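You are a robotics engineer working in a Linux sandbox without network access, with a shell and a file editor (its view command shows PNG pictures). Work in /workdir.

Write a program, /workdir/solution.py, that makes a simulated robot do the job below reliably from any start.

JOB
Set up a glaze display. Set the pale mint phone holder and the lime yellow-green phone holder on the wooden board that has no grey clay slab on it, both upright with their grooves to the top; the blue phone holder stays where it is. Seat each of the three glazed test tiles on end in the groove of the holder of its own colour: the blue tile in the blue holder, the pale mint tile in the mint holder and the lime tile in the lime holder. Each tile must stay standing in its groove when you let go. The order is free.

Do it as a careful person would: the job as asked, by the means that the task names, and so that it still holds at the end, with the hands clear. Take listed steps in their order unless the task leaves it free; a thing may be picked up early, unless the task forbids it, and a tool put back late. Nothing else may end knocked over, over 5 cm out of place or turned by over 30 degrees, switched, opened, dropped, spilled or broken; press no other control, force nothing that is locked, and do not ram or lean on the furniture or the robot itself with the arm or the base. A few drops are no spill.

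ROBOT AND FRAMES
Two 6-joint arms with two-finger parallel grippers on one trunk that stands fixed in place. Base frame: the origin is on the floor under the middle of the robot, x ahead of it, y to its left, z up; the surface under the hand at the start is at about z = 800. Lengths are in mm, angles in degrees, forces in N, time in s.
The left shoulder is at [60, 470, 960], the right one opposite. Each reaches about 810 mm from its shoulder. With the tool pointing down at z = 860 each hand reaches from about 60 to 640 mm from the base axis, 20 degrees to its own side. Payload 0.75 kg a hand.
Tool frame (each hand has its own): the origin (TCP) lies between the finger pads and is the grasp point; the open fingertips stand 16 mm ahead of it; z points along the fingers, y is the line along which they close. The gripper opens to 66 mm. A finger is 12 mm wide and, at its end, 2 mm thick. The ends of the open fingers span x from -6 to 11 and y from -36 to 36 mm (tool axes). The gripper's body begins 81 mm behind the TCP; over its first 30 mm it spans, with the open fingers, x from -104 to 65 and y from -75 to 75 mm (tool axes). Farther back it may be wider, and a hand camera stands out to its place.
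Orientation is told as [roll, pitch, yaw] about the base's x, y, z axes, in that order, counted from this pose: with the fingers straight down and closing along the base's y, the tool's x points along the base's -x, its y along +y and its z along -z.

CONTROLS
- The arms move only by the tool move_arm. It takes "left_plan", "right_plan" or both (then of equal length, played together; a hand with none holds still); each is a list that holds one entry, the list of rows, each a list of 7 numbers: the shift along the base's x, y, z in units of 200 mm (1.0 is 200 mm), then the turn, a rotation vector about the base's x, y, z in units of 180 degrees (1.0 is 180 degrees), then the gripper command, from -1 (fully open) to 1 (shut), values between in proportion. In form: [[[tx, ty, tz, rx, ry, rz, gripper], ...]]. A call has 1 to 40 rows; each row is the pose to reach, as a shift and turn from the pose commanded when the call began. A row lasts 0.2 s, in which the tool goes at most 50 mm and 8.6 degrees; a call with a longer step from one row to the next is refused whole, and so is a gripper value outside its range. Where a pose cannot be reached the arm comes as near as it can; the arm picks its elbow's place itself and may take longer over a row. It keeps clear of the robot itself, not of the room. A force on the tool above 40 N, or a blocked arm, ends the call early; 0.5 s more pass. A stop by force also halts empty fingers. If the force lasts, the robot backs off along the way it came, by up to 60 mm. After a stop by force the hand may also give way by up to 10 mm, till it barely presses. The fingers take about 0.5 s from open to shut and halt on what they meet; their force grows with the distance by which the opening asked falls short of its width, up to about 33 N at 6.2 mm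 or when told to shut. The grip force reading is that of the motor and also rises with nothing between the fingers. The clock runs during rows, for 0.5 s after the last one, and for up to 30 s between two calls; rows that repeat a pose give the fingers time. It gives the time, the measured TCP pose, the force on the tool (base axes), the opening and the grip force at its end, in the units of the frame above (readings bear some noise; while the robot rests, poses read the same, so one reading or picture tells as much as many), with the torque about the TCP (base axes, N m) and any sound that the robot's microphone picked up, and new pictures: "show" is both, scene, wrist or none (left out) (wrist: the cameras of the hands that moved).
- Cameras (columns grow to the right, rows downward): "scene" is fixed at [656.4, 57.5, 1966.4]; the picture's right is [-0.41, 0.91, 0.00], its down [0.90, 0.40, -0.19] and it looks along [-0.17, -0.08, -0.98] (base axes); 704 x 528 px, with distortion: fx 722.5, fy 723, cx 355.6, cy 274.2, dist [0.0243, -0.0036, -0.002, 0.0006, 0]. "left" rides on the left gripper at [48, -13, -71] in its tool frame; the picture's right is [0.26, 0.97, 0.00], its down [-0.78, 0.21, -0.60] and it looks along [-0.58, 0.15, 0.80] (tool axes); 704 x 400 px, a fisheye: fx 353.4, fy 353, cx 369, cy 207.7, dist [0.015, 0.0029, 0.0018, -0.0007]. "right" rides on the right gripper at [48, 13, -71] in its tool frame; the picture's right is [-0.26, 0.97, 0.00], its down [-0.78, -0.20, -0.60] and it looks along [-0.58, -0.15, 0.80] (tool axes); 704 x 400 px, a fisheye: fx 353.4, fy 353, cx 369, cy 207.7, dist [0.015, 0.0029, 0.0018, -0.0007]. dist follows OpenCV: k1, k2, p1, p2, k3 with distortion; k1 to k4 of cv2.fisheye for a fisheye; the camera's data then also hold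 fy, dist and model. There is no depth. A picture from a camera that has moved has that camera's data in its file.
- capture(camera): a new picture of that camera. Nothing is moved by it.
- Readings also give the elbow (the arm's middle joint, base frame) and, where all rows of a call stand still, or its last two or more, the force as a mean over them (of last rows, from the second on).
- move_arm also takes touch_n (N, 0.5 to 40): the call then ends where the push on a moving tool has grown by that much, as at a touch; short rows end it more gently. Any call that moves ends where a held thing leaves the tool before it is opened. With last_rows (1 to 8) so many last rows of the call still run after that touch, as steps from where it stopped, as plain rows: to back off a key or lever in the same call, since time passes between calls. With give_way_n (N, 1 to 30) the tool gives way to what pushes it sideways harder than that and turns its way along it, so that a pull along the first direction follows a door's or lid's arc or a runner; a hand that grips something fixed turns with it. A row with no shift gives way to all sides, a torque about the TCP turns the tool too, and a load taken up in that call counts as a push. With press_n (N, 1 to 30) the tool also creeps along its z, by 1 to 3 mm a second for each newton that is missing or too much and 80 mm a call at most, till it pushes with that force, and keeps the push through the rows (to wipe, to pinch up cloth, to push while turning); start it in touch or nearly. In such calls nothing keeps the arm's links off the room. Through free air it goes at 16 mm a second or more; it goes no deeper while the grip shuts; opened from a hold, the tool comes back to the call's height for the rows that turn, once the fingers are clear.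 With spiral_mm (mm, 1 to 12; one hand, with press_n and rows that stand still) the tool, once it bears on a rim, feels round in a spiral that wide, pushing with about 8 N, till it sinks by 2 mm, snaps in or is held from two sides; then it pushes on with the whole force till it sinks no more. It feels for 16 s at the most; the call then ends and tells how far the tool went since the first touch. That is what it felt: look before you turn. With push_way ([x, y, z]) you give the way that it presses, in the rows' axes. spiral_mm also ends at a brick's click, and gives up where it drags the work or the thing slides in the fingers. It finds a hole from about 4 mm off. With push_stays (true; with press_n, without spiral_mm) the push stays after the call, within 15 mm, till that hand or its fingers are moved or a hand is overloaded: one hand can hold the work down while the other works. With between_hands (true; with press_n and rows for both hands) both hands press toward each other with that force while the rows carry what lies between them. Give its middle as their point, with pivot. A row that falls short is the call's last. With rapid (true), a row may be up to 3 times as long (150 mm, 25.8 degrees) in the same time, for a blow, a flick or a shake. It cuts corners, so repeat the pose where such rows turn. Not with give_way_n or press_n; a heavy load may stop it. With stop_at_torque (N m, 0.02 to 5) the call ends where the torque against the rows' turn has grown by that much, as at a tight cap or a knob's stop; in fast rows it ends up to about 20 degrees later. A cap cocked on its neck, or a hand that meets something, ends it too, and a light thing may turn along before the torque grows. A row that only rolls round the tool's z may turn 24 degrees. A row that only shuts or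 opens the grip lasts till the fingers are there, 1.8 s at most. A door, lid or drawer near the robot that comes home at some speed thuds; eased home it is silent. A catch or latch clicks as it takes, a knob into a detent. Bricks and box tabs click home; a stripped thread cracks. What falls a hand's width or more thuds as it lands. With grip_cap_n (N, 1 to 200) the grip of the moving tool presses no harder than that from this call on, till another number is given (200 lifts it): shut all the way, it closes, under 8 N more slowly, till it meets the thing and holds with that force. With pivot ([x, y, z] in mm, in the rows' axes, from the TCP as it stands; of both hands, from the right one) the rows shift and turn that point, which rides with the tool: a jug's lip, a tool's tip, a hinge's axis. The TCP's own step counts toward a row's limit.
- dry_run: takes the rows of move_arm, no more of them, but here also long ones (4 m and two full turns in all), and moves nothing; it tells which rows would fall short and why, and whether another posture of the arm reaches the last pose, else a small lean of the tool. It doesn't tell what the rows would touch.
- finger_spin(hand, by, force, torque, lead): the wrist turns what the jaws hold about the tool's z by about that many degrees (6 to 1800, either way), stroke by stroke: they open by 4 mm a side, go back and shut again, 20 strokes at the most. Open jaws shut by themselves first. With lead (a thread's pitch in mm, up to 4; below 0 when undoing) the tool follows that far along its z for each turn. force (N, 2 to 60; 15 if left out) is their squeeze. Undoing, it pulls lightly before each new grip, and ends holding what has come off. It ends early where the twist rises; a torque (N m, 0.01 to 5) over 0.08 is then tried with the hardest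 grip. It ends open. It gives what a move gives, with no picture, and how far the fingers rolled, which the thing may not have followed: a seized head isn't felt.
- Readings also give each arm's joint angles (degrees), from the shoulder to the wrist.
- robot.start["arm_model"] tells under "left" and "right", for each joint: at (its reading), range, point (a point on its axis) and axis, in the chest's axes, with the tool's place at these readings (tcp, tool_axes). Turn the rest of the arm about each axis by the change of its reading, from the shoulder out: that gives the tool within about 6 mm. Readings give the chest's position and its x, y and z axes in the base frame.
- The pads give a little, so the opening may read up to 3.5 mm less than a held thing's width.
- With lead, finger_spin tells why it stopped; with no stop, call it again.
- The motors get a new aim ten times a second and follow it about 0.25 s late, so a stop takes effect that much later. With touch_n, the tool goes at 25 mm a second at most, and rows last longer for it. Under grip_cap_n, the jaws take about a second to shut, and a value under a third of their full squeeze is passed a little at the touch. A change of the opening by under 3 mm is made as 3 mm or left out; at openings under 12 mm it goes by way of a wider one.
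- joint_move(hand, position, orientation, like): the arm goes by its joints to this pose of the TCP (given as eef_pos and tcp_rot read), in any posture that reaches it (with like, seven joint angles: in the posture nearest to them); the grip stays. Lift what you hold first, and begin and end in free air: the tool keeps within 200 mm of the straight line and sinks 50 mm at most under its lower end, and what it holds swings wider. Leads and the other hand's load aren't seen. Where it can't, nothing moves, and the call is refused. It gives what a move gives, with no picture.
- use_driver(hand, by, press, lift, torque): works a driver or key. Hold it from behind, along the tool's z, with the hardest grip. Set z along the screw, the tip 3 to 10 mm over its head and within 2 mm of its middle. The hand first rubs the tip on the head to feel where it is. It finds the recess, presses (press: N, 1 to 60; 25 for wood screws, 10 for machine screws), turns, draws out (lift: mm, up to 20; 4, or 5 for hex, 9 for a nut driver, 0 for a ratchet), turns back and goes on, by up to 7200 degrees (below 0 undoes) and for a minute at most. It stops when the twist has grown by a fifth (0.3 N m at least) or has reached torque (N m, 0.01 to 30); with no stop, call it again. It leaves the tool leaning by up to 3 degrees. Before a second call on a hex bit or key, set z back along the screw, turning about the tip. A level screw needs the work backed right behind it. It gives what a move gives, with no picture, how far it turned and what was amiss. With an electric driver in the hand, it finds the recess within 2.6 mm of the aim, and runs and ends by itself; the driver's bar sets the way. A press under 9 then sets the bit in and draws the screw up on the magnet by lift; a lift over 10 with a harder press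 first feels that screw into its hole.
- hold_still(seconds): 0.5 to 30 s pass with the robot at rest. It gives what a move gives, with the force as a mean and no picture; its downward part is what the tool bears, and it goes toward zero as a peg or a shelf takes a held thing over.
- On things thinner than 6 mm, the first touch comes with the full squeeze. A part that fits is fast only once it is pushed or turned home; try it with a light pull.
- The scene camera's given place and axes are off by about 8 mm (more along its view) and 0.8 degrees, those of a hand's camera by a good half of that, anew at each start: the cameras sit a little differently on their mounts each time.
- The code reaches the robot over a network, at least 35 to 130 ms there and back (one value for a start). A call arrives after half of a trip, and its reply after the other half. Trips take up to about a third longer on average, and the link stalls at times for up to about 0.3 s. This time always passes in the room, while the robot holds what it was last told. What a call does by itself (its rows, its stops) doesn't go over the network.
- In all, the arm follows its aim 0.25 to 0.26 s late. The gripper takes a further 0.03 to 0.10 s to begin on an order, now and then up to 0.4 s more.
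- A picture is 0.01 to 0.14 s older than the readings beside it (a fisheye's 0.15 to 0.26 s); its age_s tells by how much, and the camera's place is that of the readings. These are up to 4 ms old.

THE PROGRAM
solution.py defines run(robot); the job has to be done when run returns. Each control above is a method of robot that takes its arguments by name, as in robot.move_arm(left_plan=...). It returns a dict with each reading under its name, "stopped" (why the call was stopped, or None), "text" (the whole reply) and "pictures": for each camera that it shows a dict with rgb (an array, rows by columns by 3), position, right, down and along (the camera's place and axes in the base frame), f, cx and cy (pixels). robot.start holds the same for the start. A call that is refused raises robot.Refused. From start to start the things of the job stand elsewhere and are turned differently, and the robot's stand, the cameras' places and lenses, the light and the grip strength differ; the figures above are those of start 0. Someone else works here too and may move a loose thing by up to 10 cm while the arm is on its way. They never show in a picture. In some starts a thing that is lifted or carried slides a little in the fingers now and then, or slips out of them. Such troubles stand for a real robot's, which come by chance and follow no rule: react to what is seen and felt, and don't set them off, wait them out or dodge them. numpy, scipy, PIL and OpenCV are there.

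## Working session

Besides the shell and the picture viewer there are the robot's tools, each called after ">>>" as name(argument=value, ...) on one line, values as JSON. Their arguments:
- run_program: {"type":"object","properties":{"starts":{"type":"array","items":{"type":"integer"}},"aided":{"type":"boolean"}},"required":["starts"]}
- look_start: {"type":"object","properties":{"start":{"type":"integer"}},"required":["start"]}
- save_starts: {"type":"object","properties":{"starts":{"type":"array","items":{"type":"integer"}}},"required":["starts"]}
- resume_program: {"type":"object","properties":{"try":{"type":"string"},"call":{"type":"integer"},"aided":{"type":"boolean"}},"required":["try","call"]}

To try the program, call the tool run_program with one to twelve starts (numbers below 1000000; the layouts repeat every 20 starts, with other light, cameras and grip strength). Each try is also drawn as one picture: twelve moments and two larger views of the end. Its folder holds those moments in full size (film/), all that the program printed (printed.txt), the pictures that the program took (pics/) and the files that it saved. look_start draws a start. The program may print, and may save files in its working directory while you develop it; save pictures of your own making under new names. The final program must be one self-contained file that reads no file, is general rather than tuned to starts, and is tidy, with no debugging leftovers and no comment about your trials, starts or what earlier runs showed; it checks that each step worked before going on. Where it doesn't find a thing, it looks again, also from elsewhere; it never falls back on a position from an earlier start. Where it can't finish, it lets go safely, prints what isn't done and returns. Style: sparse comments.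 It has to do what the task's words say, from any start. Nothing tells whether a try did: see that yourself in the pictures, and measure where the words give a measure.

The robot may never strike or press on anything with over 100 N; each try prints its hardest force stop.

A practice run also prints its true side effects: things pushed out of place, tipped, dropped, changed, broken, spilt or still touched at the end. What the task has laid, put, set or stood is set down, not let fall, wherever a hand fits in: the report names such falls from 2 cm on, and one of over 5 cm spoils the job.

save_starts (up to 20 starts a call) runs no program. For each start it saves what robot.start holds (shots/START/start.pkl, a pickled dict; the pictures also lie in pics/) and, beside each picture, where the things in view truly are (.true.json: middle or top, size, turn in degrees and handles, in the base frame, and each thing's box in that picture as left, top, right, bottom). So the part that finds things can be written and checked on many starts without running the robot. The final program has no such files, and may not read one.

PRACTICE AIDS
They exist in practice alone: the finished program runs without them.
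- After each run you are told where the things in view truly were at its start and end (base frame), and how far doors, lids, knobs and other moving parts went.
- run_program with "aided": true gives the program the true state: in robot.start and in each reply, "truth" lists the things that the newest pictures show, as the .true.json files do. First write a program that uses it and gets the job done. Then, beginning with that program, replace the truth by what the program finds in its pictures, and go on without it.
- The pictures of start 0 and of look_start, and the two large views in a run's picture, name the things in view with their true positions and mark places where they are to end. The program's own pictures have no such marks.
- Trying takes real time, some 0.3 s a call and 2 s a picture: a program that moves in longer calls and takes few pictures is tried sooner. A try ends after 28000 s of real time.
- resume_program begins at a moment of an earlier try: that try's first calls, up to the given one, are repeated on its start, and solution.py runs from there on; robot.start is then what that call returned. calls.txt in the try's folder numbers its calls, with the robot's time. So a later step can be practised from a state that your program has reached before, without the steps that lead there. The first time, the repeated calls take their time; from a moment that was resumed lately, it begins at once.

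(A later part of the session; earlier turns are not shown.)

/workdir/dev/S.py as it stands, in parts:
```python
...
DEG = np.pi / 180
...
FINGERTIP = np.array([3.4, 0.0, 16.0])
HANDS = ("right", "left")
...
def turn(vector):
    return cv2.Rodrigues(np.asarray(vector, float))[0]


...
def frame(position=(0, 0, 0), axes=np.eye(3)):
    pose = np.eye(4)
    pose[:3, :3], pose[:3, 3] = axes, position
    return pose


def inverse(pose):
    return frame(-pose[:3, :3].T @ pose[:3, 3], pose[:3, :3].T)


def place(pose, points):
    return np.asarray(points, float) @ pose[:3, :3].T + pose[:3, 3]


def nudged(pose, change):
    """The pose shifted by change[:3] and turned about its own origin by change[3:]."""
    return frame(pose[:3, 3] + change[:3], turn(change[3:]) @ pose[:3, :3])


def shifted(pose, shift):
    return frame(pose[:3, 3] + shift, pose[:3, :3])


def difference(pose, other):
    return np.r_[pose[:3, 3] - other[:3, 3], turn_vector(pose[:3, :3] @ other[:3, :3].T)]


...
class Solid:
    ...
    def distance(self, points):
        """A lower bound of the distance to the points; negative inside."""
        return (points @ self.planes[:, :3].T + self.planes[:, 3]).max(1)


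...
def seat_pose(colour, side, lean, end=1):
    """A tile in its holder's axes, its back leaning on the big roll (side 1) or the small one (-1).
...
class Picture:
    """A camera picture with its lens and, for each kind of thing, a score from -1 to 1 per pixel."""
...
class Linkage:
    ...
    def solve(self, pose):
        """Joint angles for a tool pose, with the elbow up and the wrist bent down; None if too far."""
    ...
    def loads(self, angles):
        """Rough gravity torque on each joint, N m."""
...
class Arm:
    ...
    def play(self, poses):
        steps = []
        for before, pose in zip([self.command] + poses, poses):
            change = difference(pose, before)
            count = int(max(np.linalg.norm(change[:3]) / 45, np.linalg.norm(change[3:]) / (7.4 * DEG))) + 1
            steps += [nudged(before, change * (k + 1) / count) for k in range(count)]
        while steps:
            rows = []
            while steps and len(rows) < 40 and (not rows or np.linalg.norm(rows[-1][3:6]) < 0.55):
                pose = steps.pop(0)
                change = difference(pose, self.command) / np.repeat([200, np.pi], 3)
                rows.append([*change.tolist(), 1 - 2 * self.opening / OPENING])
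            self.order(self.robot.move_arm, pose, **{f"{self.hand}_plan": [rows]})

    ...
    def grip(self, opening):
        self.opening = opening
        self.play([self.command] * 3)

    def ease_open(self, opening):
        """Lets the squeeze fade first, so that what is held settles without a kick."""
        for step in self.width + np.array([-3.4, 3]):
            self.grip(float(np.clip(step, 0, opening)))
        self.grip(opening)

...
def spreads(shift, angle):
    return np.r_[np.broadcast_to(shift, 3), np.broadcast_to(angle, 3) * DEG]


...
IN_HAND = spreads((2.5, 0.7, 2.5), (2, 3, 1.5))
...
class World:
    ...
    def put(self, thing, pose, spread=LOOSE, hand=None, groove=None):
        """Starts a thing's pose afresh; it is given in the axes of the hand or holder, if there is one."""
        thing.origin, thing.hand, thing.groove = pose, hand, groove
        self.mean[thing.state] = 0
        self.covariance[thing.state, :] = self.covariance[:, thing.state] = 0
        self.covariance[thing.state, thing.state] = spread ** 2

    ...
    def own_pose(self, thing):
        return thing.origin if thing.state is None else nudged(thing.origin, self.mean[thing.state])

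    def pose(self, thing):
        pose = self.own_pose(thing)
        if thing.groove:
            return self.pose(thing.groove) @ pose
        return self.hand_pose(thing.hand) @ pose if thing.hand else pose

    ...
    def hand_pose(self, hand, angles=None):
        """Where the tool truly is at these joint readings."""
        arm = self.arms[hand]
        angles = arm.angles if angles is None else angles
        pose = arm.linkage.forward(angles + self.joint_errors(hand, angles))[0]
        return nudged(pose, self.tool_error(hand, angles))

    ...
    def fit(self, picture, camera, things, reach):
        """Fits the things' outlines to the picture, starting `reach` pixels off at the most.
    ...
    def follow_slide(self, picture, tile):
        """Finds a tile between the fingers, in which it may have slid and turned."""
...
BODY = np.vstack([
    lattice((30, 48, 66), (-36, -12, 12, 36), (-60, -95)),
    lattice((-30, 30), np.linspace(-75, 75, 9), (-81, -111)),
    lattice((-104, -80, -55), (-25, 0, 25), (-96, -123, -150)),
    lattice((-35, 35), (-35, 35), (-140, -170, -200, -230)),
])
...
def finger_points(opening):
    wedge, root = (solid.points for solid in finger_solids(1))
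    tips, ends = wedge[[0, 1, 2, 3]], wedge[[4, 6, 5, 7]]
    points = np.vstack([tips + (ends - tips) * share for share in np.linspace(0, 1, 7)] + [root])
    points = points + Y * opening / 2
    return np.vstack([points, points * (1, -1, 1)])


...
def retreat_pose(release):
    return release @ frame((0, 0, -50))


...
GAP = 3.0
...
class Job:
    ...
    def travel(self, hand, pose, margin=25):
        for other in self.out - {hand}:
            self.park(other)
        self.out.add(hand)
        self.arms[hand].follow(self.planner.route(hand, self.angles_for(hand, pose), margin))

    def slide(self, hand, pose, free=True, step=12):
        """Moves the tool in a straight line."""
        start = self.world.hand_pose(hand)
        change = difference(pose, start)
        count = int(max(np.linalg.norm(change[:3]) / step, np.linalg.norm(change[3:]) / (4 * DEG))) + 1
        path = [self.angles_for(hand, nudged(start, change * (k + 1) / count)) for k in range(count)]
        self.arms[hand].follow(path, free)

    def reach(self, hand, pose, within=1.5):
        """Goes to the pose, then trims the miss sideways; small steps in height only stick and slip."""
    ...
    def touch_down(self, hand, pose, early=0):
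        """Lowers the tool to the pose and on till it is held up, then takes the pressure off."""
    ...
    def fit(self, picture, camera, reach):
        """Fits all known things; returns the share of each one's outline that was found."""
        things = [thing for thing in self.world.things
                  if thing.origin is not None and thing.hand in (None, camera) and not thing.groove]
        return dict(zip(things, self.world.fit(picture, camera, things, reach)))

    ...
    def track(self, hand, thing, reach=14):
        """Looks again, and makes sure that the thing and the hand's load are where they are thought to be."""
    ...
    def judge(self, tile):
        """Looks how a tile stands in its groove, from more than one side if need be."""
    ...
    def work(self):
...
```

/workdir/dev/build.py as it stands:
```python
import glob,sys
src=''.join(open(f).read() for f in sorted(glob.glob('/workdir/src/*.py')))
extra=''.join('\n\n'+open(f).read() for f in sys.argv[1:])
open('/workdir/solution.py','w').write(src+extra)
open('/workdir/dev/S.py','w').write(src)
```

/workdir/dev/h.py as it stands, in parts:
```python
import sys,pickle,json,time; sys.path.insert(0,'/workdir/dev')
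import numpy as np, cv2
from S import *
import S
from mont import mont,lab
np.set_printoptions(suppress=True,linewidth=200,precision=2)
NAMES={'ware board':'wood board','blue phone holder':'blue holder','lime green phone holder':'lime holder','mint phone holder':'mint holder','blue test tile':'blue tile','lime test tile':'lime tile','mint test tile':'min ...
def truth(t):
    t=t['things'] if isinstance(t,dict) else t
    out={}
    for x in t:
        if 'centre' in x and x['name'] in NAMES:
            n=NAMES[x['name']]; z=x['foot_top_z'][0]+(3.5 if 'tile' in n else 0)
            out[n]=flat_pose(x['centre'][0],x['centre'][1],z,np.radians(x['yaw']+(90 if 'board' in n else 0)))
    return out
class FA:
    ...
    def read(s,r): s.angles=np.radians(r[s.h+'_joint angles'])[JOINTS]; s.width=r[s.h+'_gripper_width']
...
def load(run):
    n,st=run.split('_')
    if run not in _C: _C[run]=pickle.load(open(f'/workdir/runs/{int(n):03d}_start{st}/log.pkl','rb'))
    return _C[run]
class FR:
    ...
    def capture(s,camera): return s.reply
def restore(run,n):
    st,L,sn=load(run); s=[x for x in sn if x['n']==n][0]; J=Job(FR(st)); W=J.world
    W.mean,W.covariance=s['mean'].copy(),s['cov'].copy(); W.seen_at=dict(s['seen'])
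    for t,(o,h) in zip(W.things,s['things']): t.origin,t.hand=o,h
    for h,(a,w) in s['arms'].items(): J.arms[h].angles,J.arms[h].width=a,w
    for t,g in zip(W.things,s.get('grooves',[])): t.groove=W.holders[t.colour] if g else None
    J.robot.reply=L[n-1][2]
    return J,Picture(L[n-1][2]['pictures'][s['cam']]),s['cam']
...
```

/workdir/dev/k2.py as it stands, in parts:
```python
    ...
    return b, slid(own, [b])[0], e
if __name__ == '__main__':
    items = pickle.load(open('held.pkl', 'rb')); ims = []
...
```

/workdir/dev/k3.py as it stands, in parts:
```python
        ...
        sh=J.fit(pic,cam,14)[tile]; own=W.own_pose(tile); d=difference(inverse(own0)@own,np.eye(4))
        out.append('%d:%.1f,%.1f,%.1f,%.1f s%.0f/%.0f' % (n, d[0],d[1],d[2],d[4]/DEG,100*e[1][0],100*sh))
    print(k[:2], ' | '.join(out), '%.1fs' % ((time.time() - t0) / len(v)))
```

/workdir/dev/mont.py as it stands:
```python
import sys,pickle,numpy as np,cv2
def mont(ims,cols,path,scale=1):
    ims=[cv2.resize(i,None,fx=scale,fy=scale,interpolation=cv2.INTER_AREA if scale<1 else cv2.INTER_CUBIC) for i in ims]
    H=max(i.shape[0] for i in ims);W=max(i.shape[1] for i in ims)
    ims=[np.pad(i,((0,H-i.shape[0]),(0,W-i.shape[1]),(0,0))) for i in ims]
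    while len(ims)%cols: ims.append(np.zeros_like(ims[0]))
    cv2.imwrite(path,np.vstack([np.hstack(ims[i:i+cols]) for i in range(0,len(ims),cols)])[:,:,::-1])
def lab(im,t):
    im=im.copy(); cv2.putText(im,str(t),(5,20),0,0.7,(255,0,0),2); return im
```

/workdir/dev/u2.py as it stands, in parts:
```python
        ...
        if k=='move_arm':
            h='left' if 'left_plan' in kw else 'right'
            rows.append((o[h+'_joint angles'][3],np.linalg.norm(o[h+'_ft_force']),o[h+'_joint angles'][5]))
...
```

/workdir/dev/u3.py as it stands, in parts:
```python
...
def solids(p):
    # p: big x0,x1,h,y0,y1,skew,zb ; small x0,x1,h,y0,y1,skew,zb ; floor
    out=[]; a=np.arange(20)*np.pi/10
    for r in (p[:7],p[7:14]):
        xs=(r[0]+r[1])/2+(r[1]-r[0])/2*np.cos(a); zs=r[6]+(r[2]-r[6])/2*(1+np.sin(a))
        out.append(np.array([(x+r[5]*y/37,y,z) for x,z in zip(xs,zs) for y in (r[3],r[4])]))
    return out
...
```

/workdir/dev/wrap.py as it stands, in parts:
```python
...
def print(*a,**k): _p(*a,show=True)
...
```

```bash
cd /workdir; cat > solution.py <<'E'
def run(robot):
    for k in range(2):
        r=robot.capture(camera='left') if k else robot.capture(camera='scene')
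        print([(x['name'][:4],x['centre'],x['tilt']) for x in r.get('truth',[]) if 'mint test tile' in x['name'] and 'centre' in x])
E
cat > dev/k6.py <<'E'
from h import *
# clearance between the hand and the standing tile along the commanded rows after each release
import re
for r in sys.argv[1:]:
    st,L,sn=load(r); a,b=r.split('_'); txt=open(f'/workdir/runs/{a}_start{b}/log.txt').read()
    for n,c,tr in re.findall(r'\[(\d+)\] release (\w+) tile.*?judge \w+ tile lean \d+ at \[.*?\] true \[(\d+)\]',txt,re.S):
        n=int(n); J,pic,cam=restore(r,n); W=J.world; t=W.tiles[c]; J.fit(pic,cam,10); P=W.pose(t); A=J.arms[cam]; cmd=[x for x in sn if x['n']==n][0]['cmd'][cam][0]
        out=[]
        for k in range(n,n+8):
            name,kw,o=L[k]
            if name!='move_arm': break
            rows=np.array(kw[cam+'_plan'][0]) if cam+'_plan' in kw else None
            if rows is None: break
            g=[]
            for row in rows:
                p=nudged(cmd,row[:6]*np.repeat([200,np.pi],3)); q=A.linkage.solve(p); loads=A.linkage.loads(q); q=q+A.SAG*loads
                T=W.hand_pose(cam,q); f=t.solids[0].distance(place(inverse(P)@T,finger_points(66))).min(); bd=t.solids[0].distance(place(inverse(P)@T,BODY)).min()
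                g.append('%.0f/%.0f'%(f,bd))
            cmd=p
            if k>=n+3: out.append(' '.join(g[:12]))
        print(r,n,c,cam,'->',tr,' || '.join(out))
E
python dev/k6.py 013_17 013_0 013_4 013_6
```

```text
013_17 89 blue left -> 40 7/55 8/59 13/64 19/70 25/76 31/82 37/88 37/88 37/88 37/88 36/84 || 36/87 30/85 29/84 32/85 37/88 38/87 40/86 43/87 45/89 48/90 50/91 52/91 || 59/105 59/106 59/108 59/110 59/113 60/116 60/119 60/121 48/101 48/101 48/101 48/101
013_17 143 blue left -> 0 6/59 7/64 12/68 17/73 23/78 28/82 33/87 33/87 33/87 33/87 31/81 || 31/91 31/93 28/93 32/94 34/92 39/93 41/92 43/91 45/91 48/91 50/91 51/91 || 58/107 58/107 58/108 58/110 58/112 59/116 59/117 59/119 48/102 48/102 48/102 48/102
013_17 176 lime right -> 0 8/53 8/58 13/64 19/70 25/76 31/82 37/88 37/88 37/88 37/88 36/84 || 35/86 28/84 29/83 28/83 35/86 37/84 39/85 40/87 42/89 45/90 47/90 49/90 || 56/104 56/105 57/107 57/111 57/114 58/116 58/118 58/120 49/102 49/102 49/102 49/102
013_17 208 mint left -> 31 8/54 8/60 14/66 20/71 26/77 32/83 38/88 38/88 38/88 38/88 36/83 || 36/87 28/82 29/85 31/84 36/86 38/86 40/87 40/89 39/90 42/90 44/90 46/93 || 56/105 57/106 58/109 59/112 58/114 58/116 59/118 59/119 48/104 48/104 48/104 48/104
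013_17 240 mint left -> 31 7/57 9/61 13/66 19/71 25/76 30/81 36/85 36/85 36/85 36/85 35/83 || 34/87 33/87 30/87 33/87 37/88 39/87 42/89 45/91 47/93 49/95 51/95 52/96 || 58/108 58/109 58/112 58/115 58/116 58/117 59/119 49/104 49/104 49/104 49/104 49/107
013_17 273 mint left -> 0 6/59 6/63 10/68 15/72 21/76 26/81 32/85 32/85 32/85 32/85 29/81 || 29/89 30/90 28/91 30/90 33/91 35/90 37/89 40/89 43/90 46/90 49/90 51/91 || 58/109 58/110 58/111 58/113 58/116 59/119 59/120 47/106 47/106 47/106 47/106 49/110
013_0 94 blue right -> 28 7/67 8/72 11/77 16/82 21/87 26/92 31/97 31/97 31/97 31/97 29/88 || 31/100 32/102 31/102 34/101 36/100 39/99 42/99 45/98 48/98 51/98 55/98 58/99 || 62/110 62/112 62/113 62/115 62/117 62/119 62/122 50/104 50/104 50/104 50/104 50/108
013_0 152 blue right -> 3 8/65 8/69 13/74 18/79 24/83 29/88 34/93 34/93 34/93 34/93 33/84 || 32/96 32/98 34/98 36/97 38/96 41/95 43/95 46/94 49/94 51/94 54/94 56/95 || 61/109 61/109 61/110 61/112 61/114 61/117 61/119 61/121 49/102 49/102 49/102 49/102
013_0 208 lime right -> 0 7/56 8/60 14/65 20/71 26/77 32/83 38/89 38/89 38/89 38/89 36/87 || 35/87 31/85 29/87 31/86 36/88 38/87 40/86 43/87 46/89 48/91 50/94 52/95 || 59/108 60/109 61/110 61/112 61/115 60/118 51/106 49/108 49/104 49/104 49/104 49/104
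013_0 244 mint left -> 31 8/53 8/58 13/64 19/70 25/76 30/82 36/88 36/88 36/88 36/88 35/83 || 35/87 29/83 29/83 32/85 35/88 37/87 39/86 41/86 44/88 47/90 49/91 51/90 || 58/105 59/106 59/107 59/109 59/113 60/116 60/118 60/120 48/102 48/102 48/102 48/102
013_0 276 mint left -> 0 7/56 8/60 13/64 19/69 25/75 31/81 37/87 37/87 37/87 37/87 35/85 || 35/86 32/85 30/85 32/85 37/88 38/86 41/85 43/86 45/88 48/90 51/92 52/92 || 58/105 58/106 58/107 59/110 59/114 59/116 59/117 59/119 49/102 49/102 49/102 49/102
013_4 112 blue left -> 40 8/58 8/62 14/66 20/71 26/77 32/83 38/89 38/89 38/89 38/89 37/86 || 37/85 34/92 29/93 31/94 34/97 42/104 49/111 53/107 53/107 53/107 53/107 53/107
013_4 176 lime right -> 0 10/56 16/60 22/64 27/69 33/74 39/80 45/86 45/86 45/86 45/86 41/82 || 42/84 34/84 28/80 23/81 24/79 26/83 27/83 29/82 31/82 33/84 36/85 38/86 || 49/94 51/96 53/97 54/99 55/101 55/103 55/105 53/95 53/96 53/93 53/93 53/93
013_4 208 mint left -> 31 8/59 8/64 11/69 17/73 22/78 27/83 33/87 33/87 33/87 33/87 31/79 || 31/91 32/93 28/92 32/92 35/91 38/91 41/91 43/90 46/90 48/91 50/91 51/92 || 57/106 57/106 57/107 57/109 57/111 58/115 58/117 58/118 48/103 48/103 48/103 48/103
013_4 240 mint left -> 0 8/58 9/62 14/66 20/70 26/76 31/82 37/88 37/88 37/88 37/88 36/86 || 35/87 34/90 30/89 34/89 37/89 40/89 42/89 45/89 48/89 50/90 53/93 54/95 || 60/107 60/108 60/109 60/111 60/113 60/115 61/118 61/121 48/103 48/103 48/103 48/103
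013_6 90 blue right -> 0 3/71 5/77 10/82 15/88 21/93 26/98 32/104 32/104 32/104 32/104 25/94 || 33/107 33/108 34/103 33/104 34/104 37/104 40/103 43/102 46/102 49/101 52/101 55/101 || 60/106 60/110 60/111 59/112 59/113 59/115 59/117 59/119 52/101 52/101 52/101 52/101
013_6 124 lime right -> 0 7/56 7/60 12/64 18/69 24/75 30/81 36/87 36/87 36/87 36/87 34/85 || 34/85 31/87 30/88 32/91 33/90 35/89 40/86 43/87 46/87 47/88 49/91 51/93 || 60/108 60/109 60/110 61/111 61/113 61/116 61/119 61/121 48/106 48/106 48/106 48/106
013_6 158 mint left -> 0 7/54 9/60 15/66 21/72 26/77 32/83 38/89 38/89 38/89 38/89 36/85 || 36/87 28/84 29/83 32/86 36/89 38/88 41/87 43/87 44/88 47/90 49/92 51/92 || 59/107 59/108 60/109 60/111 60/114 61/117 61/120 62/121 48/104 48/104 48/104 48/104
```

>>> resume_program(try="013_start17", call=212, aided=true)

```text
start 17: the program ran to its end; ended at 433 s after 2 calls; force stops 0; side effects: none; picture: runs/015_start17/film.png
truly, at the start (base frame, mm): mint phone holder middle [579.0, 329.0, 820.0], turned 39.0 degrees; ware board top [500.0, 50.0, 812.0], turned -90.0 degrees; lime green phone holder middle [529.0, -320.0, 820.0], turned -17.0 degrees; blue test tile middle [295.0, 92.0, 803.0], turned -172.0 degrees; blue phone holder groove top [500.0, 50.0, 817.0], turned -90.0 degrees; mint test tile middle [407.0, 304.0, 803.0], turned -167.0 degrees; mint phone holder groove top [585.0, 334.0, 806.0], turned 39.0 degrees; lime test tile middle [268.0, -193.0, 803.0], turned -152.0 degrees; lime green phone holder groove top [536.0, -322.0, 805.0], turned -17.0 degrees; needle tool middle [400.0, 834.0, 805.0], turned -90.0 degrees; clay lump middle [587.0, 848.0, 821.0]; clay slab middle [570.0, 580.0, 815.0]; blue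 phone holder middle [500.0, 55.0, 830.0], turned -90.0 degrees; ware board middle [500.0, 50.0, 806.0], turned -90.0 degrees; slab board middle [615.0, 580.0, 806.0], turned -90.0 degrees; slab guide stick middle [680.0, 572.0, 815.0], turned -90.0 degrees
truly, at the end (base frame, mm): mint phone holder middle [444.0, 148.0, 832.0], turned -179.0 degrees; ware board top [500.0, 50.0, 812.0], turned -90.0 degrees; lime green phone holder middle [445.0, -46.0, 832.0], turned 180.0 degrees; blue test tile middle [501.0, 43.0, 855.0], turned -96.0 degrees; blue phone holder groove top [500.0, 46.0, 817.0], turned -89.0 degrees; mint test tile middle [450.0, 147.0, 852.0], turned 1.0 degrees; mint phone holder groove top [436.0, 148.0, 818.0], turned -179.0 degrees; lime test tile middle [442.0, -43.0, 855.0], turned -77.0 degrees; lime green phone holder groove top [438.0, -46.0, 817.0], turned 180.0 degrees; blue phone holder middle [500.0, 51.0, 830.0], turned -89.0 degrees; ware board middle [500.0, 50.0, 806.0], turned -90.0 degrees; kiln power switch middle [567.0, -845.0, 961.0], turned to -12.0 degrees (shut -12.0, open 12.0); dark green phone holder middle [729.0, 136.0, 817.0], turned -93.0 degrees; bisque phone holder middle [550.0, -449.0, 818.0], turned -10.0 degrees; phone charging pad middle [630.0, -615.0, 805.0], turned -90.0 degrees
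truly, parts that move: kiln power switch turns from -12 (shut) to 12 (open) degrees: -12 at the start, -12 to -12 on the way, -12 at the end
[('mint', [450.0, 147.0, 852.0], 59)]
[('mint', [450.0, 147.0, 852.0], 59)]
```

```bash
cd /workdir; python - <<'E'
import sys; sys.path.insert(0,'dev')
from h import *
st,L,sn=load('013_17')
for k in (208,209,210,211):
    print(k+1,np.round(np.array(L[k][1]['left_plan'][0])*[200,200,200,180,180,180,1],1).tolist())
rows=L[211][1]['left_plan'][0]
open('solution.py','w').write(f'''
import numpy as np
ROWS={rows!r}
def run(robot):
    H='left'
    def rep(tag,r):
        t=[x for x in r.get('truth',[]) if 'mint test tile' in x['name'] and 'centre' in x]
        print(tag,r['time'],r[H+'_eef_pos'],r[H+'_tcp_rot'],r[H+'_gripper_width'],[(x['centre'],x['tilt']) for x in t])
    for k in range(3):
        rep('hold',robot.move_arm(left_plan=[[[0]*6+[-1]]*12],show='wrist'))
    last=np.zeros(6)
    for row in ROWS[:7]:
        rep('step',robot.move_arm(left_plan=[[(np.array(row[:6])-last).tolist()+[-1]]],show='wrist')); last=np.array(row[:6])
''')
E
```

```text
209 [[0.0, 0.0, 0.0, 0.0, 0.0, 0.0, -0.4], [0.0, 0.0, 0.0, 0.0, 0.0, 0.0, -0.4], [0.0, 0.0, 0.0, 0.0, 0.0, 0.0, -0.4]]
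210 [[0.0, 0.0, 0.0, 0.0, 0.0, 0.0, -0.6], [0.0, 0.0, 0.0, 0.0, 0.0, 0.0, -0.6], [0.0, 0.0, 0.0, 0.0, 0.0, 0.0, -0.6]]
211 [[0.0, 0.0, 0.0, 0.0, 0.0, 0.0, -1.0], [0.0, 0.0, 0.0, 0.0, 0.0, 0.0, -1.0], [0.0, 0.0, 0.0, 0.0, 0.0, 0.0, -1.0]]
212 [[-8.2, 1.1, 10.4, -0.1, -0.5, -0.0, -1.0], [-14.2, 1.3, 14.0, -0.1, -0.5, -0.0, -1.0], [-20.1, 1.6, 17.6, -0.2, -0.4, -0.0, -1.0], [-26.1, 1.9, 21.3, -0.2, -0.4, -0.0, -1.0], [-32.0, 2.1, 24.9, -0.2, -0.4, -0.1, -1.0], [-37.9, 2.4, 28.5, -0.2, -0.4, -0.1, -1.0], [-43.8, 2.6, 32.2, -0.2, -0.3, -0.1, -1.0], [-43.8, 2.6, 32.2, -0.2, -0.3, -0.1, -1.0], [-43.8, 2.6, 32.2, -0.2, -0.3, -0.1, -1.0], [-43.8, 2.6, 32.2, -0.2, -0.3, -0.1, -1.0], [-42.0, 1.2, 27.5, -0.1, -0.1, 0.0, -1.0]]
```

>>> resume_program(try="013_start17", call=211, aided=true)

```text
start 17: the program ran to its end; ended at 445 s after 10 calls; force stops 0; side effects: none; picture: runs/016_start17/film.png
truly, at the start (base frame, mm): mint phone holder middle [579.0, 329.0, 820.0], turned 39.0 degrees; ware board top [500.0, 50.0, 812.0], turned -90.0 degrees; lime green phone holder middle [529.0, -320.0, 820.0], turned -17.0 degrees; blue test tile middle [295.0, 92.0, 803.0], turned -172.0 degrees; blue phone holder groove top [500.0, 50.0, 817.0], turned -90.0 degrees; mint test tile middle [407.0, 304.0, 803.0], turned -167.0 degrees; mint phone holder groove top [585.0, 334.0, 806.0], turned 39.0 degrees; lime test tile middle [268.0, -193.0, 803.0], turned -152.0 degrees; lime green phone holder groove top [536.0, -322.0, 805.0], turned -17.0 degrees; needle tool middle [400.0, 834.0, 805.0], turned -90.0 degrees; clay lump middle [587.0, 848.0, 821.0]; clay slab middle [570.0, 580.0, 815.0]; blue phone holder middle [500.0, 55.0, 830.0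], turned -90.0 degrees; ware board middle [500.0, 50.0, 806.0], turned -90.0 degrees; slab board middle [615.0, 580.0, 806.0], turned -90.0 degrees; slab guide stick middle [680.0, 572.0, 815.0], turned -90.0 degrees
truly, at the end (base frame, mm): mint phone holder middle [444.0, 148.0, 832.0], turned -179.0 degrees; ware board top [500.0, 50.0, 812.0], turned -90.0 degrees; lime green phone holder middle [445.0, -46.0, 832.0], turned 180.0 degrees; blue test tile middle [501.0, 43.0, 855.0], turned -96.0 degrees; blue phone holder groove top [500.0, 46.0, 817.0], turned -89.0 degrees; mint test tile middle [450.0, 147.0, 852.0], turned 1.0 degrees; mint phone holder groove top [436.0, 148.0, 818.0], turned -179.0 degrees; lime test tile middle [442.0, -43.0, 855.0], turned -77.0 degrees; lime green phone holder groove top [438.0, -46.0, 817.0], turned 180.0 degrees; blue phone holder middle [500.0, 51.0, 830.0], turned -89.0 degrees; ware board middle [500.0, 50.0, 806.0], turned -90.0 degrees; kiln power switch middle [567.0, -845.0, 961.0], turned to -12.0 degrees (shut -12.0, open 12.0); dark green phone holder middle [729.0, 136.0, 817.0], turned -93.0 degrees; bisque phone holder middle [550.0, -449.0, 818.0], turned -10.0 degrees; phone charging pad middle [630.0, -615.0, 805.0], turned -90.0 degrees
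truly, parts that move: kiln power switch turns from -12 (shut) to 12 (open) degrees: -12 at the start, -12 to -12 on the way, -12 at the end
hold 432.7 [419.0, 145.7, 872.1] [5.2, 54.8, -174.3] 65.9 [([450.0, 147.0, 852.0], 59)]
hold 435.7 [419.1, 145.5, 872.4] [5.3, 54.8, -174.3] 65.9 [([450.0, 147.0, 852.0], 59)]
hold 438.7 [419.1, 145.4, 872.6] [5.3, 54.8, -174.3] 65.9 [([450.0, 147.0, 852.0], 59)]
step 439.6 [412.6, 146.9, 874.4] [4.4, 54.6, -175.1] 65.9 [([450.0, 147.0, 852.0], 59)]
step 440.4 [406.7, 146.4, 878.9] [4.4, 54.7, -175.3] 65.9 [([450.0, 147.0, 852.0], 59)]
step 441.2 [401.3, 146.5, 882.5] [4.4, 54.8, -175.4] 65.9 [([450.0, 147.0, 852.0], 59)]
step 442.0 [395.5, 146.7, 886.4] [4.4, 54.8, -175.3] 65.9 [([450.0, 147.0, 852.0], 59)]
step 442.9 [390.1, 147.3, 890.6] [4.5, 54.8, -175.2] 65.9 [([450.0, 147.0, 852.0], 59)]
step 443.7 [384.6, 147.6, 895.2] [4.7, 54.8, -174.9] 65.9 [([450.0, 147.0, 852.0], 59)]
step 444.5 [378.9, 147.5, 898.8] [4.9, 54.7, -174.8] 65.9 [([450.0, 147.0, 852.0], 59)]
```

```bash
cd /workdir; cat > solution.py <<'E'
import time
def run(robot):
    out=[]
    for k in range(45):
        r=robot.capture(camera='left')
        t=[x for x in r.get('truth',[]) if 'mint test tile' in x['name'] and 'centre' in x][0]
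        out.append('%.1f:%d,%d,%d'%(r.get('time',0),90-t['tilt'],t['yaw'],t['centre'][0]))
        if t['tilt']<62: break
        time.sleep(0.05)
    print(' '.join(out)); print(t)
E
```

```text
(no output)
```

>>> resume_program(try="013_start17", call=210, aided=true)

```text
start 17: the program ran to its end; ended at 428 s after 1 calls; force stops 0; side effects: none; picture: runs/017_start17/film.png
truly, at the start (base frame, mm): mint phone holder middle [579.0, 329.0, 820.0], turned 39.0 degrees; ware board top [500.0, 50.0, 812.0], turned -90.0 degrees; lime green phone holder middle [529.0, -320.0, 820.0], turned -17.0 degrees; blue test tile middle [295.0, 92.0, 803.0], turned -172.0 degrees; blue phone holder groove top [500.0, 50.0, 817.0], turned -90.0 degrees; mint test tile middle [407.0, 304.0, 803.0], turned -167.0 degrees; mint phone holder groove top [585.0, 334.0, 806.0], turned 39.0 degrees; lime test tile middle [268.0, -193.0, 803.0], turned -152.0 degrees; lime green phone holder groove top [536.0, -322.0, 805.0], turned -17.0 degrees; needle tool middle [400.0, 834.0, 805.0], turned -90.0 degrees; clay lump middle [587.0, 848.0, 821.0]; clay slab middle [570.0, 580.0, 815.0]; blue phone holder middle [500.0, 55.0, 830.0], turned -90.0 degrees; ware board middle [500.0, 50.0, 806.0], turned -90.0 degrees; slab board middle [615.0, 580.0, 806.0], turned -90.0 degrees; slab guide stick middle [680.0, 572.0, 815.0], turned -90.0 degrees
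truly, at the end (base frame, mm): mint phone holder middle [444.0, 148.0, 832.0], turned -179.0 degrees; ware board top [500.0, 50.0, 812.0], turned -90.0 degrees; lime green phone holder middle [445.0, -46.0, 832.0], turned 180.0 degrees; blue test tile middle [501.0, 43.0, 855.0], turned -96.0 degrees; blue phone holder groove top [500.0, 46.0, 817.0], turned -89.0 degrees; mint test tile middle [450.0, 147.0, 852.0], turned 1.0 degrees; mint phone holder groove top [436.0, 148.0, 818.0], turned -179.0 degrees; lime test tile middle [442.0, -43.0, 855.0], turned -77.0 degrees; lime green phone holder groove top [438.0, -46.0, 817.0], turned 180.0 degrees; blue phone holder middle [500.0, 51.0, 830.0], turned -89.0 degrees; ware board middle [500.0, 50.0, 806.0], turned -90.0 degrees; dark green phone holder middle [729.0, 136.0, 817.0], turned -93.0 degrees; kiln power switch middle [567.0, -845.0, 961.0], turned to -12.0 degrees (shut -12.0, open 12.0); bisque phone holder middle [550.0, -449.0, 818.0], turned -10.0 degrees; phone charging pad middle [630.0, -615.0, 805.0], turned -90.0 degrees
truly, parts that move: kiln power switch turns from -12 (shut) to 12 (open) degrees: -12 at the start, -12 to -12 on the way, -12 at the end
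0.0:31,1,450
{'name': 'mint test tile', 'centre': [450.0, 147.0, 852.0], 'size': [75.0, 50.0, 7.0], 'yaw': 1.0, 'tilt': 59, 'foot_top_z': [818.0, 885.0]}
```

```bash
cd /workdir; ls runs/014_start17/pics | head; cat > dev/k7.py <<'E'
from h import *
def spring(run,n,files):
    J,pic,cam=restore(run,n); W=J.world; t=[x for x in W.things if x.hand][0]; H=W.holders[t.colour]
    W.follow_slide(pic,t); J.fit(pic,cam,10); base=W.hand_pose(cam); P=W.pose(t); Hp=W.pose(H); own=W.own_pose(t)
    g0=cv2.cvtColor(pic.data['rgb'],cv2.COLOR_RGB2GRAY); d0=pic.data
    for f in files:
        d=dict(d0); d['rgb']=cv2.imread(f)[:,:,::-1].copy(); p=Picture(d)
        m,c=W.mean.copy(),W.covariance.copy()
        W.covariance*=1e-4; W.covariance[W.wobble[cam],W.wobble[cam]]+=spreads(3,1)**2
        W.fit(p,cam,[x for x in W.things if x.kind!='tile'],8)
        dd=difference(inverse(Hp)@W.hand_pose(cam)@frame(FINGERTIP),inverse(Hp)@base@frame(FINGERTIP))
        W.put(t,own,IN_HAND,cam); W.follow_slide(p,t); W.fit(p,cam,[t],4); q=inverse(Hp)@W.pose(t)
        print(f[-14:],'hand moved',dd[:3],dd[3:]/DEG,'tile',q[:3,3],'lean %.1f roll %.1f'%(np.degrees(np.arcsin(q[2,2])),np.degrees(np.arcsin(q[2,1]))))
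        W.mean,W.covariance=m,c; W.put(t,own,IN_HAND,cam)
    q=inverse(Hp)@P; print('before',q[:3,3],'lean %.1f roll %.1f'%(np.degrees(np.arcsin(q[2,2])),np.degrees(np.arcsin(q[2,1]))))
if __name__=='__main__': spring(sys.argv[1],int(sys.argv[2]),sorted(glob.glob(f'/workdir/runs/{sys.argv[3]}*/pics/*left.png')+glob.glob(f'/workdir/runs/{sys.argv[3]}*/pics/*right.png')))
E
python dev/k7.py 013_17 208 014
```

```text
247_left.json
247_left.png
248_left.json
248_left.png
249_left.json
249_left.png
250_left.json
250_left.png
251_left.json
251_left.png
s/247_left.png hand moved [ 0.03 -0.05 -0.07] [-0.    0.06 -0.06] tile [ 5.17  0.76 42.61] lean 0.1 roll 0.1
s/248_left.png hand moved [-0.01  0.04  0.14] [0.33 0.05 0.15] tile [ 5.15  0.92 42.81] lean 0.1 roll 0.4
s/249_left.png hand moved [-0.17 -0.31  0.45] [0.29 0.16 0.22] tile [ 5.59  1.07 43.15] lean -0.5 roll 0.0
s/250_left.png hand moved [ 0.02 -0.05  0.58] [0.31 0.14 0.22] tile [ 5.56  1.17 42.92] lean -0.5 roll -0.1
s/251_left.png hand moved [-0.04  0.13  0.75] [0.28 0.2  0.15] tile [ 5.54  1.17 42.81] lean -0.5 roll -0.2
before [ 5.19  0.83 42.75] lean 0.2 roll 0.1
```

```bash
cd /workdir; cat > dev/rel.py <<'E'
VARIANTS=['base','direct','cap','unload','fwd','air']
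COLOUR='mint'; N=36
class XJ(Job):
    k=0; res=[]
    def tilt(s,tile,hand):
        r=s.robot.capture(camera=hand); t=[x for x in r['truth'] if x['name']==tile.colour+' test tile' and 'centre' in x][0]
        h=[x for x in r['truth'] if x['name'].startswith(tile.colour) and 'holder' in x['name'] and 'centre' in x][0]
        q=turn(-Z*h['yaw']*DEG)@(np.array(t['centre'])-h['centre'])
        return 90-t['tilt'],q[0],t['foot_top_z'][0]
    def stand(self, tile, goal):
        world, planner, hand, holder = self.world, self.planner, tile.hand, self.world.holders[tile.colour]
        arm=self.arms[hand]; seat0 = inverse(world.pose(holder)) @ goal; side=np.sign(seat0[0,2]); seat=seat0
        def release(height, gap=4.5):
            above = shifted(seat, (gap * side, 0, height))
            return world.pose(holder) @ above @ inverse(world.own_pose(tile))
        self.travel(hand, release(50), 13); self.track(hand, holder, 20); self.reach(hand, release(38)); self.track(hand, holder)
        while True:
            v=VARIANTS[self.k%len(VARIANTS)]; XJ.k+=1
            seat=nudged(seat0,np.r_[0,0,0,0,side*2*DEG*(v=='fwd'),0])
            self.reach(hand, release(13)); self.track(hand, holder)
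            self.slide(hand, release(5, GAP), step=3)
            if v=='air':
                self.slide(hand, release(1.5, GAP), step=2)
            else: self.touch_down(hand, release(0, GAP))
            if v=='unload': arm.play([shifted(arm.command,Z*5)]*3)
            self.track(hand, holder); p=inverse(world.pose(holder))@world.pose(tile); own=world.own_pose(tile)
            if v=='cap':
                robot=self.robot; robot.move_arm(grip_cap_n=2,**{hand+'_plan':[[[0]*6+[1]]*6]})
                arm.grip(53); robot.move_arm(grip_cap_n=200,**{hand+'_plan':[[[0]*6+[1-2*53/66]]]}); arm.grip(66)
            elif v=='direct': arm.grip(66)
            else: arm.ease_open(66)
            arm.play([arm.command]*5)
            t=self.tilt(tile,hand); self.res.append((v,t[0]>12))
            LOG.append('%s est x%.1f z%.1f lean %.1f roll %.1f -> %s'%(v,p[0,3],p[2,3],np.degrees(np.arcsin(p[2,2])),np.degrees(np.arcsin(p[2,1])),np.round(t,1)))
            if t[0]>12 or self.k>=N or abs(own[0,3]-self.own0[0,3])+abs(own[2,3]-self.own0[2,3])>12: break
            world.put(tile,inverse(world.hand_pose(hand))@world.pose(holder)@shifted(seat_pose(tile.colour,side,0),X*side*GAP),IN_HAND,hand)
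            arm.grip(0); self.slide(hand, shifted(world.hand_pose(hand), Z*13), step=5); self.track(hand, holder)
        world.put(tile,seat0,groove=holder); self.slide(hand, retreat_pose(world.hand_pose(hand)), step=8); self.sides[tile]=side
        self.judge(tile); LOG.append('   judge %.0f'%np.degrees(self.leans[tile]))
    def take(s,t):
        p=super().take(t); s.own0=s.world.own_pose(t); return p
    def steps(s):
        for st in super().steps():
            if st[1] in HANDS or st[1] is s.world.board or (st[1].colour==COLOUR and st[1].kind=='holder'): yield st
        t=s.world.tiles[COLOUR]
        if s.k<N and t.origin is not None: yield s.seat_tile,t,N+6
LOG=[]
def run(robot):
    J=XJ(robot)
    try: J.work()
    except Exception as e: print(repr(e))
    open('log.txt','w').write('\n'.join(LOG))
    print({v:'%d/%d'%(sum(f for w,f in J.res if w==v),sum(1 for w,f in J.res if w==v)) for v in VARIANTS})
E
python dev/build.py dev/rel.py
```

```text
(no output)
```

>>> run_program(starts=[17,7], aided=true)

```text
start 17: the program ran to its end; ended at 642 s after 360 calls; force stops 0; side effects: none; picture: runs/018_start17/film.png
truly, at the start (base frame, mm): mint phone holder middle [579.0, 329.0, 820.0], turned 39.0 degrees; ware board top [500.0, 50.0, 812.0], turned -90.0 degrees; lime green phone holder middle [529.0, -320.0, 820.0], turned -17.0 degrees; blue test tile middle [295.0, 92.0, 803.0], turned -172.0 degrees; blue phone holder groove top [500.0, 50.0, 817.0], turned -90.0 degrees; mint test tile middle [407.0, 304.0, 803.0], turned -167.0 degrees; mint phone holder groove top [585.0, 334.0, 806.0], turned 39.0 degrees; lime test tile middle [268.0, -193.0, 803.0], turned -152.0 degrees; lime green phone holder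 groove top [536.0, -322.0, 805.0], turned -17.0 degrees; needle tool middle [400.0, 834.0, 805.0], turned -90.0 degrees; clay lump middle [587.0, 848.0, 821.0]; clay slab middle [570.0, 580.0, 815.0]; blue phone holder middle [500.0, 55.0, 830.0], turned -90.0 degrees; ware board middle [500.0, 50.0, 806.0], turned -90.0 degrees; slab board middle [615.0, 580.0, 806.0], turned -90.0 degrees; slab guide stick middle [680.0, 572.0, 815.0], turned -90.0 degrees
truly, at the end (base frame, mm): mint phone holder middle [447.0, 148.0, 832.0], turned 178.0 degrees; ware board top [500.0, 50.0, 812.0], turned -90.0 degrees; lime green phone holder middle [529.0, -320.0, 820.0], turned -17.0 degrees; blue test tile middle [295.0, 92.0, 803.0], turned -172.0 degrees; blue phone holder groove top [500.0, 50.0, 817.0], turned -90.0 degrees; mint test tile middle [453.0, 148.0, 852.0], turned -2.0 degrees; mint phone holder groove top [439.0, 149.0, 818.0], turned 178.0 degrees; lime test tile middle [268.0, -193.0, 803.0], turned -152.0 degrees; lime green phone holder groove top [536.0, -322.0, 805.0], turned -17.0 degrees; needle tool middle [400.0, 834.0, 805.0], turned -90.0 degrees; clay slab middle [570.0, 580.0, 815.0]; kiln power switch middle [567.0, -845.0, 961.0], turned to -12.0 degrees (shut -12.0, open 12.0); bisque phone holder middle [550.0, -449.0, 818.0], turned -10.0 degrees; slab board middle [615.0, 580.0, 806.0], turned -90.0 degrees; phone charging pad middle [630.0, -615.0, 805.0], turned -90.0 degrees; slab guide stick middle [680.0, 572.0, 815.0], turned -90.0 degrees
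truly, parts that move: banding wheel turns from 0 (shut) to 360 (open) degrees: 0 at the start, 0 to 0 on the way, 0 at the end; kiln power switch turns from -12 (shut) to 12 (open) degrees: -12 at the start, -12 to -12 on the way, -12 at the end
the mint tile is not where it should be
the left hand has lost its load
{'base': '1/2', 'direct': '0/2', 'cap': '2/2', 'unload': '1/2', 'fwd': '1/2', 'air': '1/1'}

start 7: the program ran to its end; ended at 1769 s after 1051 calls; force stops 1, the hardest at 40 N; side effects: none; picture: runs/018_start7/film.png
truly, at the start (base frame, mm): mint phone holder middle [567.0, 202.0, 820.0], turned 176.0 degrees; ware board top [550.0, 0.0, 812.0], turned -90.0 degrees; lime green phone holder middle [591.0, -271.0, 820.0], turned 141.0 degrees; blue test tile middle [357.0, -60.0, 803.0], turned 173.0 degrees; blue phone holder groove top [550.0, 0.0, 817.0], turned -90.0 degrees; mint test tile middle [342.0, 153.0, 803.0], turned 77.0 degrees; mint phone holder groove top [559.0, 203.0, 806.0], turned 176.0 degrees; lime test tile middle [410.0, -352.0, 803.0], turned 90.0 degrees; lime green phone holder groove top [586.0, -267.0, 805.0], turned 141.0 degrees; needle tool middle [450.0, 784.0, 805.0], turned -90.0 degrees; clay lump middle [637.0, 798.0, 821.0]; clay slab middle [620.0, 530.0, 815.0]; blue phone holder middle [550.0, 5.0, 830.0], turned -90.0 degrees; ware board middle [550.0, 0.0, 806.0], turned -90.0 degrees; slab board middle [665.0, 530.0, 806.0], turned -90.0 degrees
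truly, at the end (base frame, mm): mint phone holder middle [488.0, 100.0, 832.0], turned 177.0 degrees; ware board top [550.0, 0.0, 812.0], turned -90.0 degrees; lime green phone holder middle [591.0, -271.0, 820.0], turned 141.0 degrees; blue test tile middle [357.0, -60.0, 803.0], turned 173.0 degrees; blue phone holder groove top [550.0, 0.0, 817.0], turned -90.0 degrees; mint test tile middle [482.0, 100.0, 856.0], turned 41.0 degrees; mint phone holder groove top [479.0, 100.0, 818.0], turned 177.0 degrees; lime test tile middle [410.0, -352.0, 803.0], turned 90.0 degrees; lime green phone holder groove top [586.0, -267.0, 805.0], turned 141.0 degrees; clay slab middle [620.0, 530.0, 815.0]; bisque phone holder middle [600.0, -499.0, 818.0], turned -10.0 degrees; kiln power switch middle [617.0, -895.0, 961.0], turned to -12.0 degrees (shut -12.0, open 12.0); slab board middle [665.0, 530.0, 806.0], turned -90.0 degrees; phone charging pad middle [680.0, -665.0, 805.0], turned -90.0 degrees
truly, parts that move: banding wheel turns from 0 (shut) to 360 (open) degrees: 0 at the start, 0 to 0 on the way, 0 at the end; kiln power switch turns from -12 (shut) to 12 (open) degrees: -12 at the start, -12 to -12 on the way, -12 at the end
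the mint tile is not where it was
a pose is out of the left arm's reach
a pose is out of the left arm's reach
the left arm stopped: stopped in row 10 (left hand): the force on the tool passed its limit at 40 N (the readings are from after the stop); the commanded pose is now the measured one
{'base': '2/5', 'direct': '3/5', 'cap': '5/6', 'unload': '1/5', 'fwd': '5/6', 'air': '2/6'}
```

```bash
cd /workdir; cat runs/018_start17/log.txt | tr '\n' '|' | sed 's/|   judge/ j/g' | tr '|' '\n'; echo; cat runs/018_start7/log.txt | tr '\n' '|' | sed 's/|   judge/ j/g' | tr '|' '\n'
```

```text
base est x4.5 z42.4 lean -0.3 roll 0.4 -> [ 31.  -6. 818.] j 30
direct est x4.0 z42.9 lean -0.5 roll -0.3 -> [  0.   4. 818.]
cap est x3.9 z34.5 lean -0.3 roll 0.2 -> [ 31.  -5. 818.] j 32
unload est x4.8 z42.9 lean -0.3 roll -0.6 -> [  0.   6. 818.]
fwd est x3.9 z35.8 lean -2.2 roll -0.1 -> [ 31.  -5. 818.] j 30
air est x5.0 z43.9 lean 0.0 roll -0.2 -> [ 31.  -5. 818.] j 28
base est x5.0 z43.1 lean -0.0 roll 0.1 -> [  0.    4.9 818. ]
direct est x-3.0 z35.0 lean 0.8 roll -0.5 -> [  0.    3.9 818. ] j 0
cap est x5.6 z43.1 lean -0.1 roll -0.4 -> [ 31.  -5. 818.] j 30
unload est x5.0 z43.1 lean -0.2 roll -0.5 -> [ 31.  -6. 818.] j 30
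fwd est x5.4 z45.5 lean -2.1 roll 0.9 -> [  5.   1. 818.]
base est x5.1 z42.1 lean -0.0 roll -0.3 -> [  0.   5. 818.]
cap est x4.1 z42.7 lean -0.3 roll -0.7 -> [  0.   4. 818.]
fwd est x5.2 z42.6 lean -2.2 roll -0.7 -> [ 31.  -6. 818.] j 28
air est x4.6 z45.4 lean 0.3 roll -0.2 -> [ 31.  -6. 818.] j 30
base est x4.4 z42.9 lean -0.0 roll 0.0 -> [  0.   5. 818.]
direct est x-0.4 z41.0 lean -2.3 roll -1.0 -> [  0.   5. 818.]
cap est x9.6 z45.2 lean 2.4 roll -0.3 -> [ 31.   -5.1 818. ] j 32
unload est x5.5 z44.1 lean 0.1 roll 0.1 -> [ 31.   -5.1 818. ] j 32
fwd est x5.5 z43.1 lean -1.9 roll 0.1 -> [ 31.   -5.1 818. ] j 32
air est x6.2 z44.4 lean 0.5 roll -0.4 -> [  0.   7. 818.]
direct est x6.2 z42.7 lean 0.5 roll -0.4 -> [ 31.  -5. 818.] j 32
cap est x5.8 z42.5 lean 0.7 roll -0.0 -> [ 31.  -6. 818.] j 30
unload est x7.2 z42.9 lean 1.1 roll -0.1 -> [  0.   9. 818.]
fwd est x5.6 z42.9 lean -0.8 roll 0.1 -> [ 31.  -5. 818.] j 32
air est x7.2 z42.9 lean 1.1 roll -0.4 -> [ 31.  -5. 818.] j 30
base est x6.5 z42.7 lean 0.3 roll 0.4 -> [ 31.  -5. 818.] j 28
direct est x6.3 z42.9 lean 3.3 roll -0.1 -> [ 31.  -5. 818.] j 30
cap est x7.1 z42.4 lean 0.3 roll -0.3 -> [ 31.  -6. 818.] j 30
unload est x7.0 z44.8 lean -0.2 roll 0.2 -> [  0.   7. 818.]
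fwd est x-0.0 z36.9 lean -2.0 roll -0.4 -> [ 31.   -6.1 818. ] j 32
air est x7.0 z43.0 lean 1.0 roll -0.3 -> [  0.   8. 818.]
base est x6.5 z42.7 lean 0.5 roll 0.2 -> [  0.   8. 818.]
direct est x6.6 z43.1 lean 0.5 roll 0.1 -> [ 31.  -6. 818.] j 32
cap est x6.0 z42.9 lean 0.6 roll 0.0 -> [ 31.  -6. 818.] j 30
unload est x9.5 z43.9 lean 0.8 roll -0.6 -> [  0.  10. 818.]
fwd est x6.4 z43.3 lean -1.1 roll -0.1 -> [ 31.  -6. 818.] j 30
air est x9.2 z42.8 lean 1.2 roll -0.5 -> [  0.  11. 818.]
base est x9.7 z42.6 lean 1.4 roll -0.5 -> [ 31.  -6. 818.] j 32
direct est x6.1 z42.7 lean 0.1 roll 0.1 -> [  0.   7. 818.]
cap est x5.7 z42.7 lean -0.0 roll 0.3 -> [ 31.  -5. 818.] j 30
unload est x8.9 z43.2 lean -0.4 roll -1.4 -> [  0.  10. 818.]
fwd est x6.5 z44.6 lean -0.5 roll -0.1 -> [  0.   7. 818.]
air est x6.0 z43.5 lean 0.3 roll -0.5 -> [  0.   6. 818.] j 0
```

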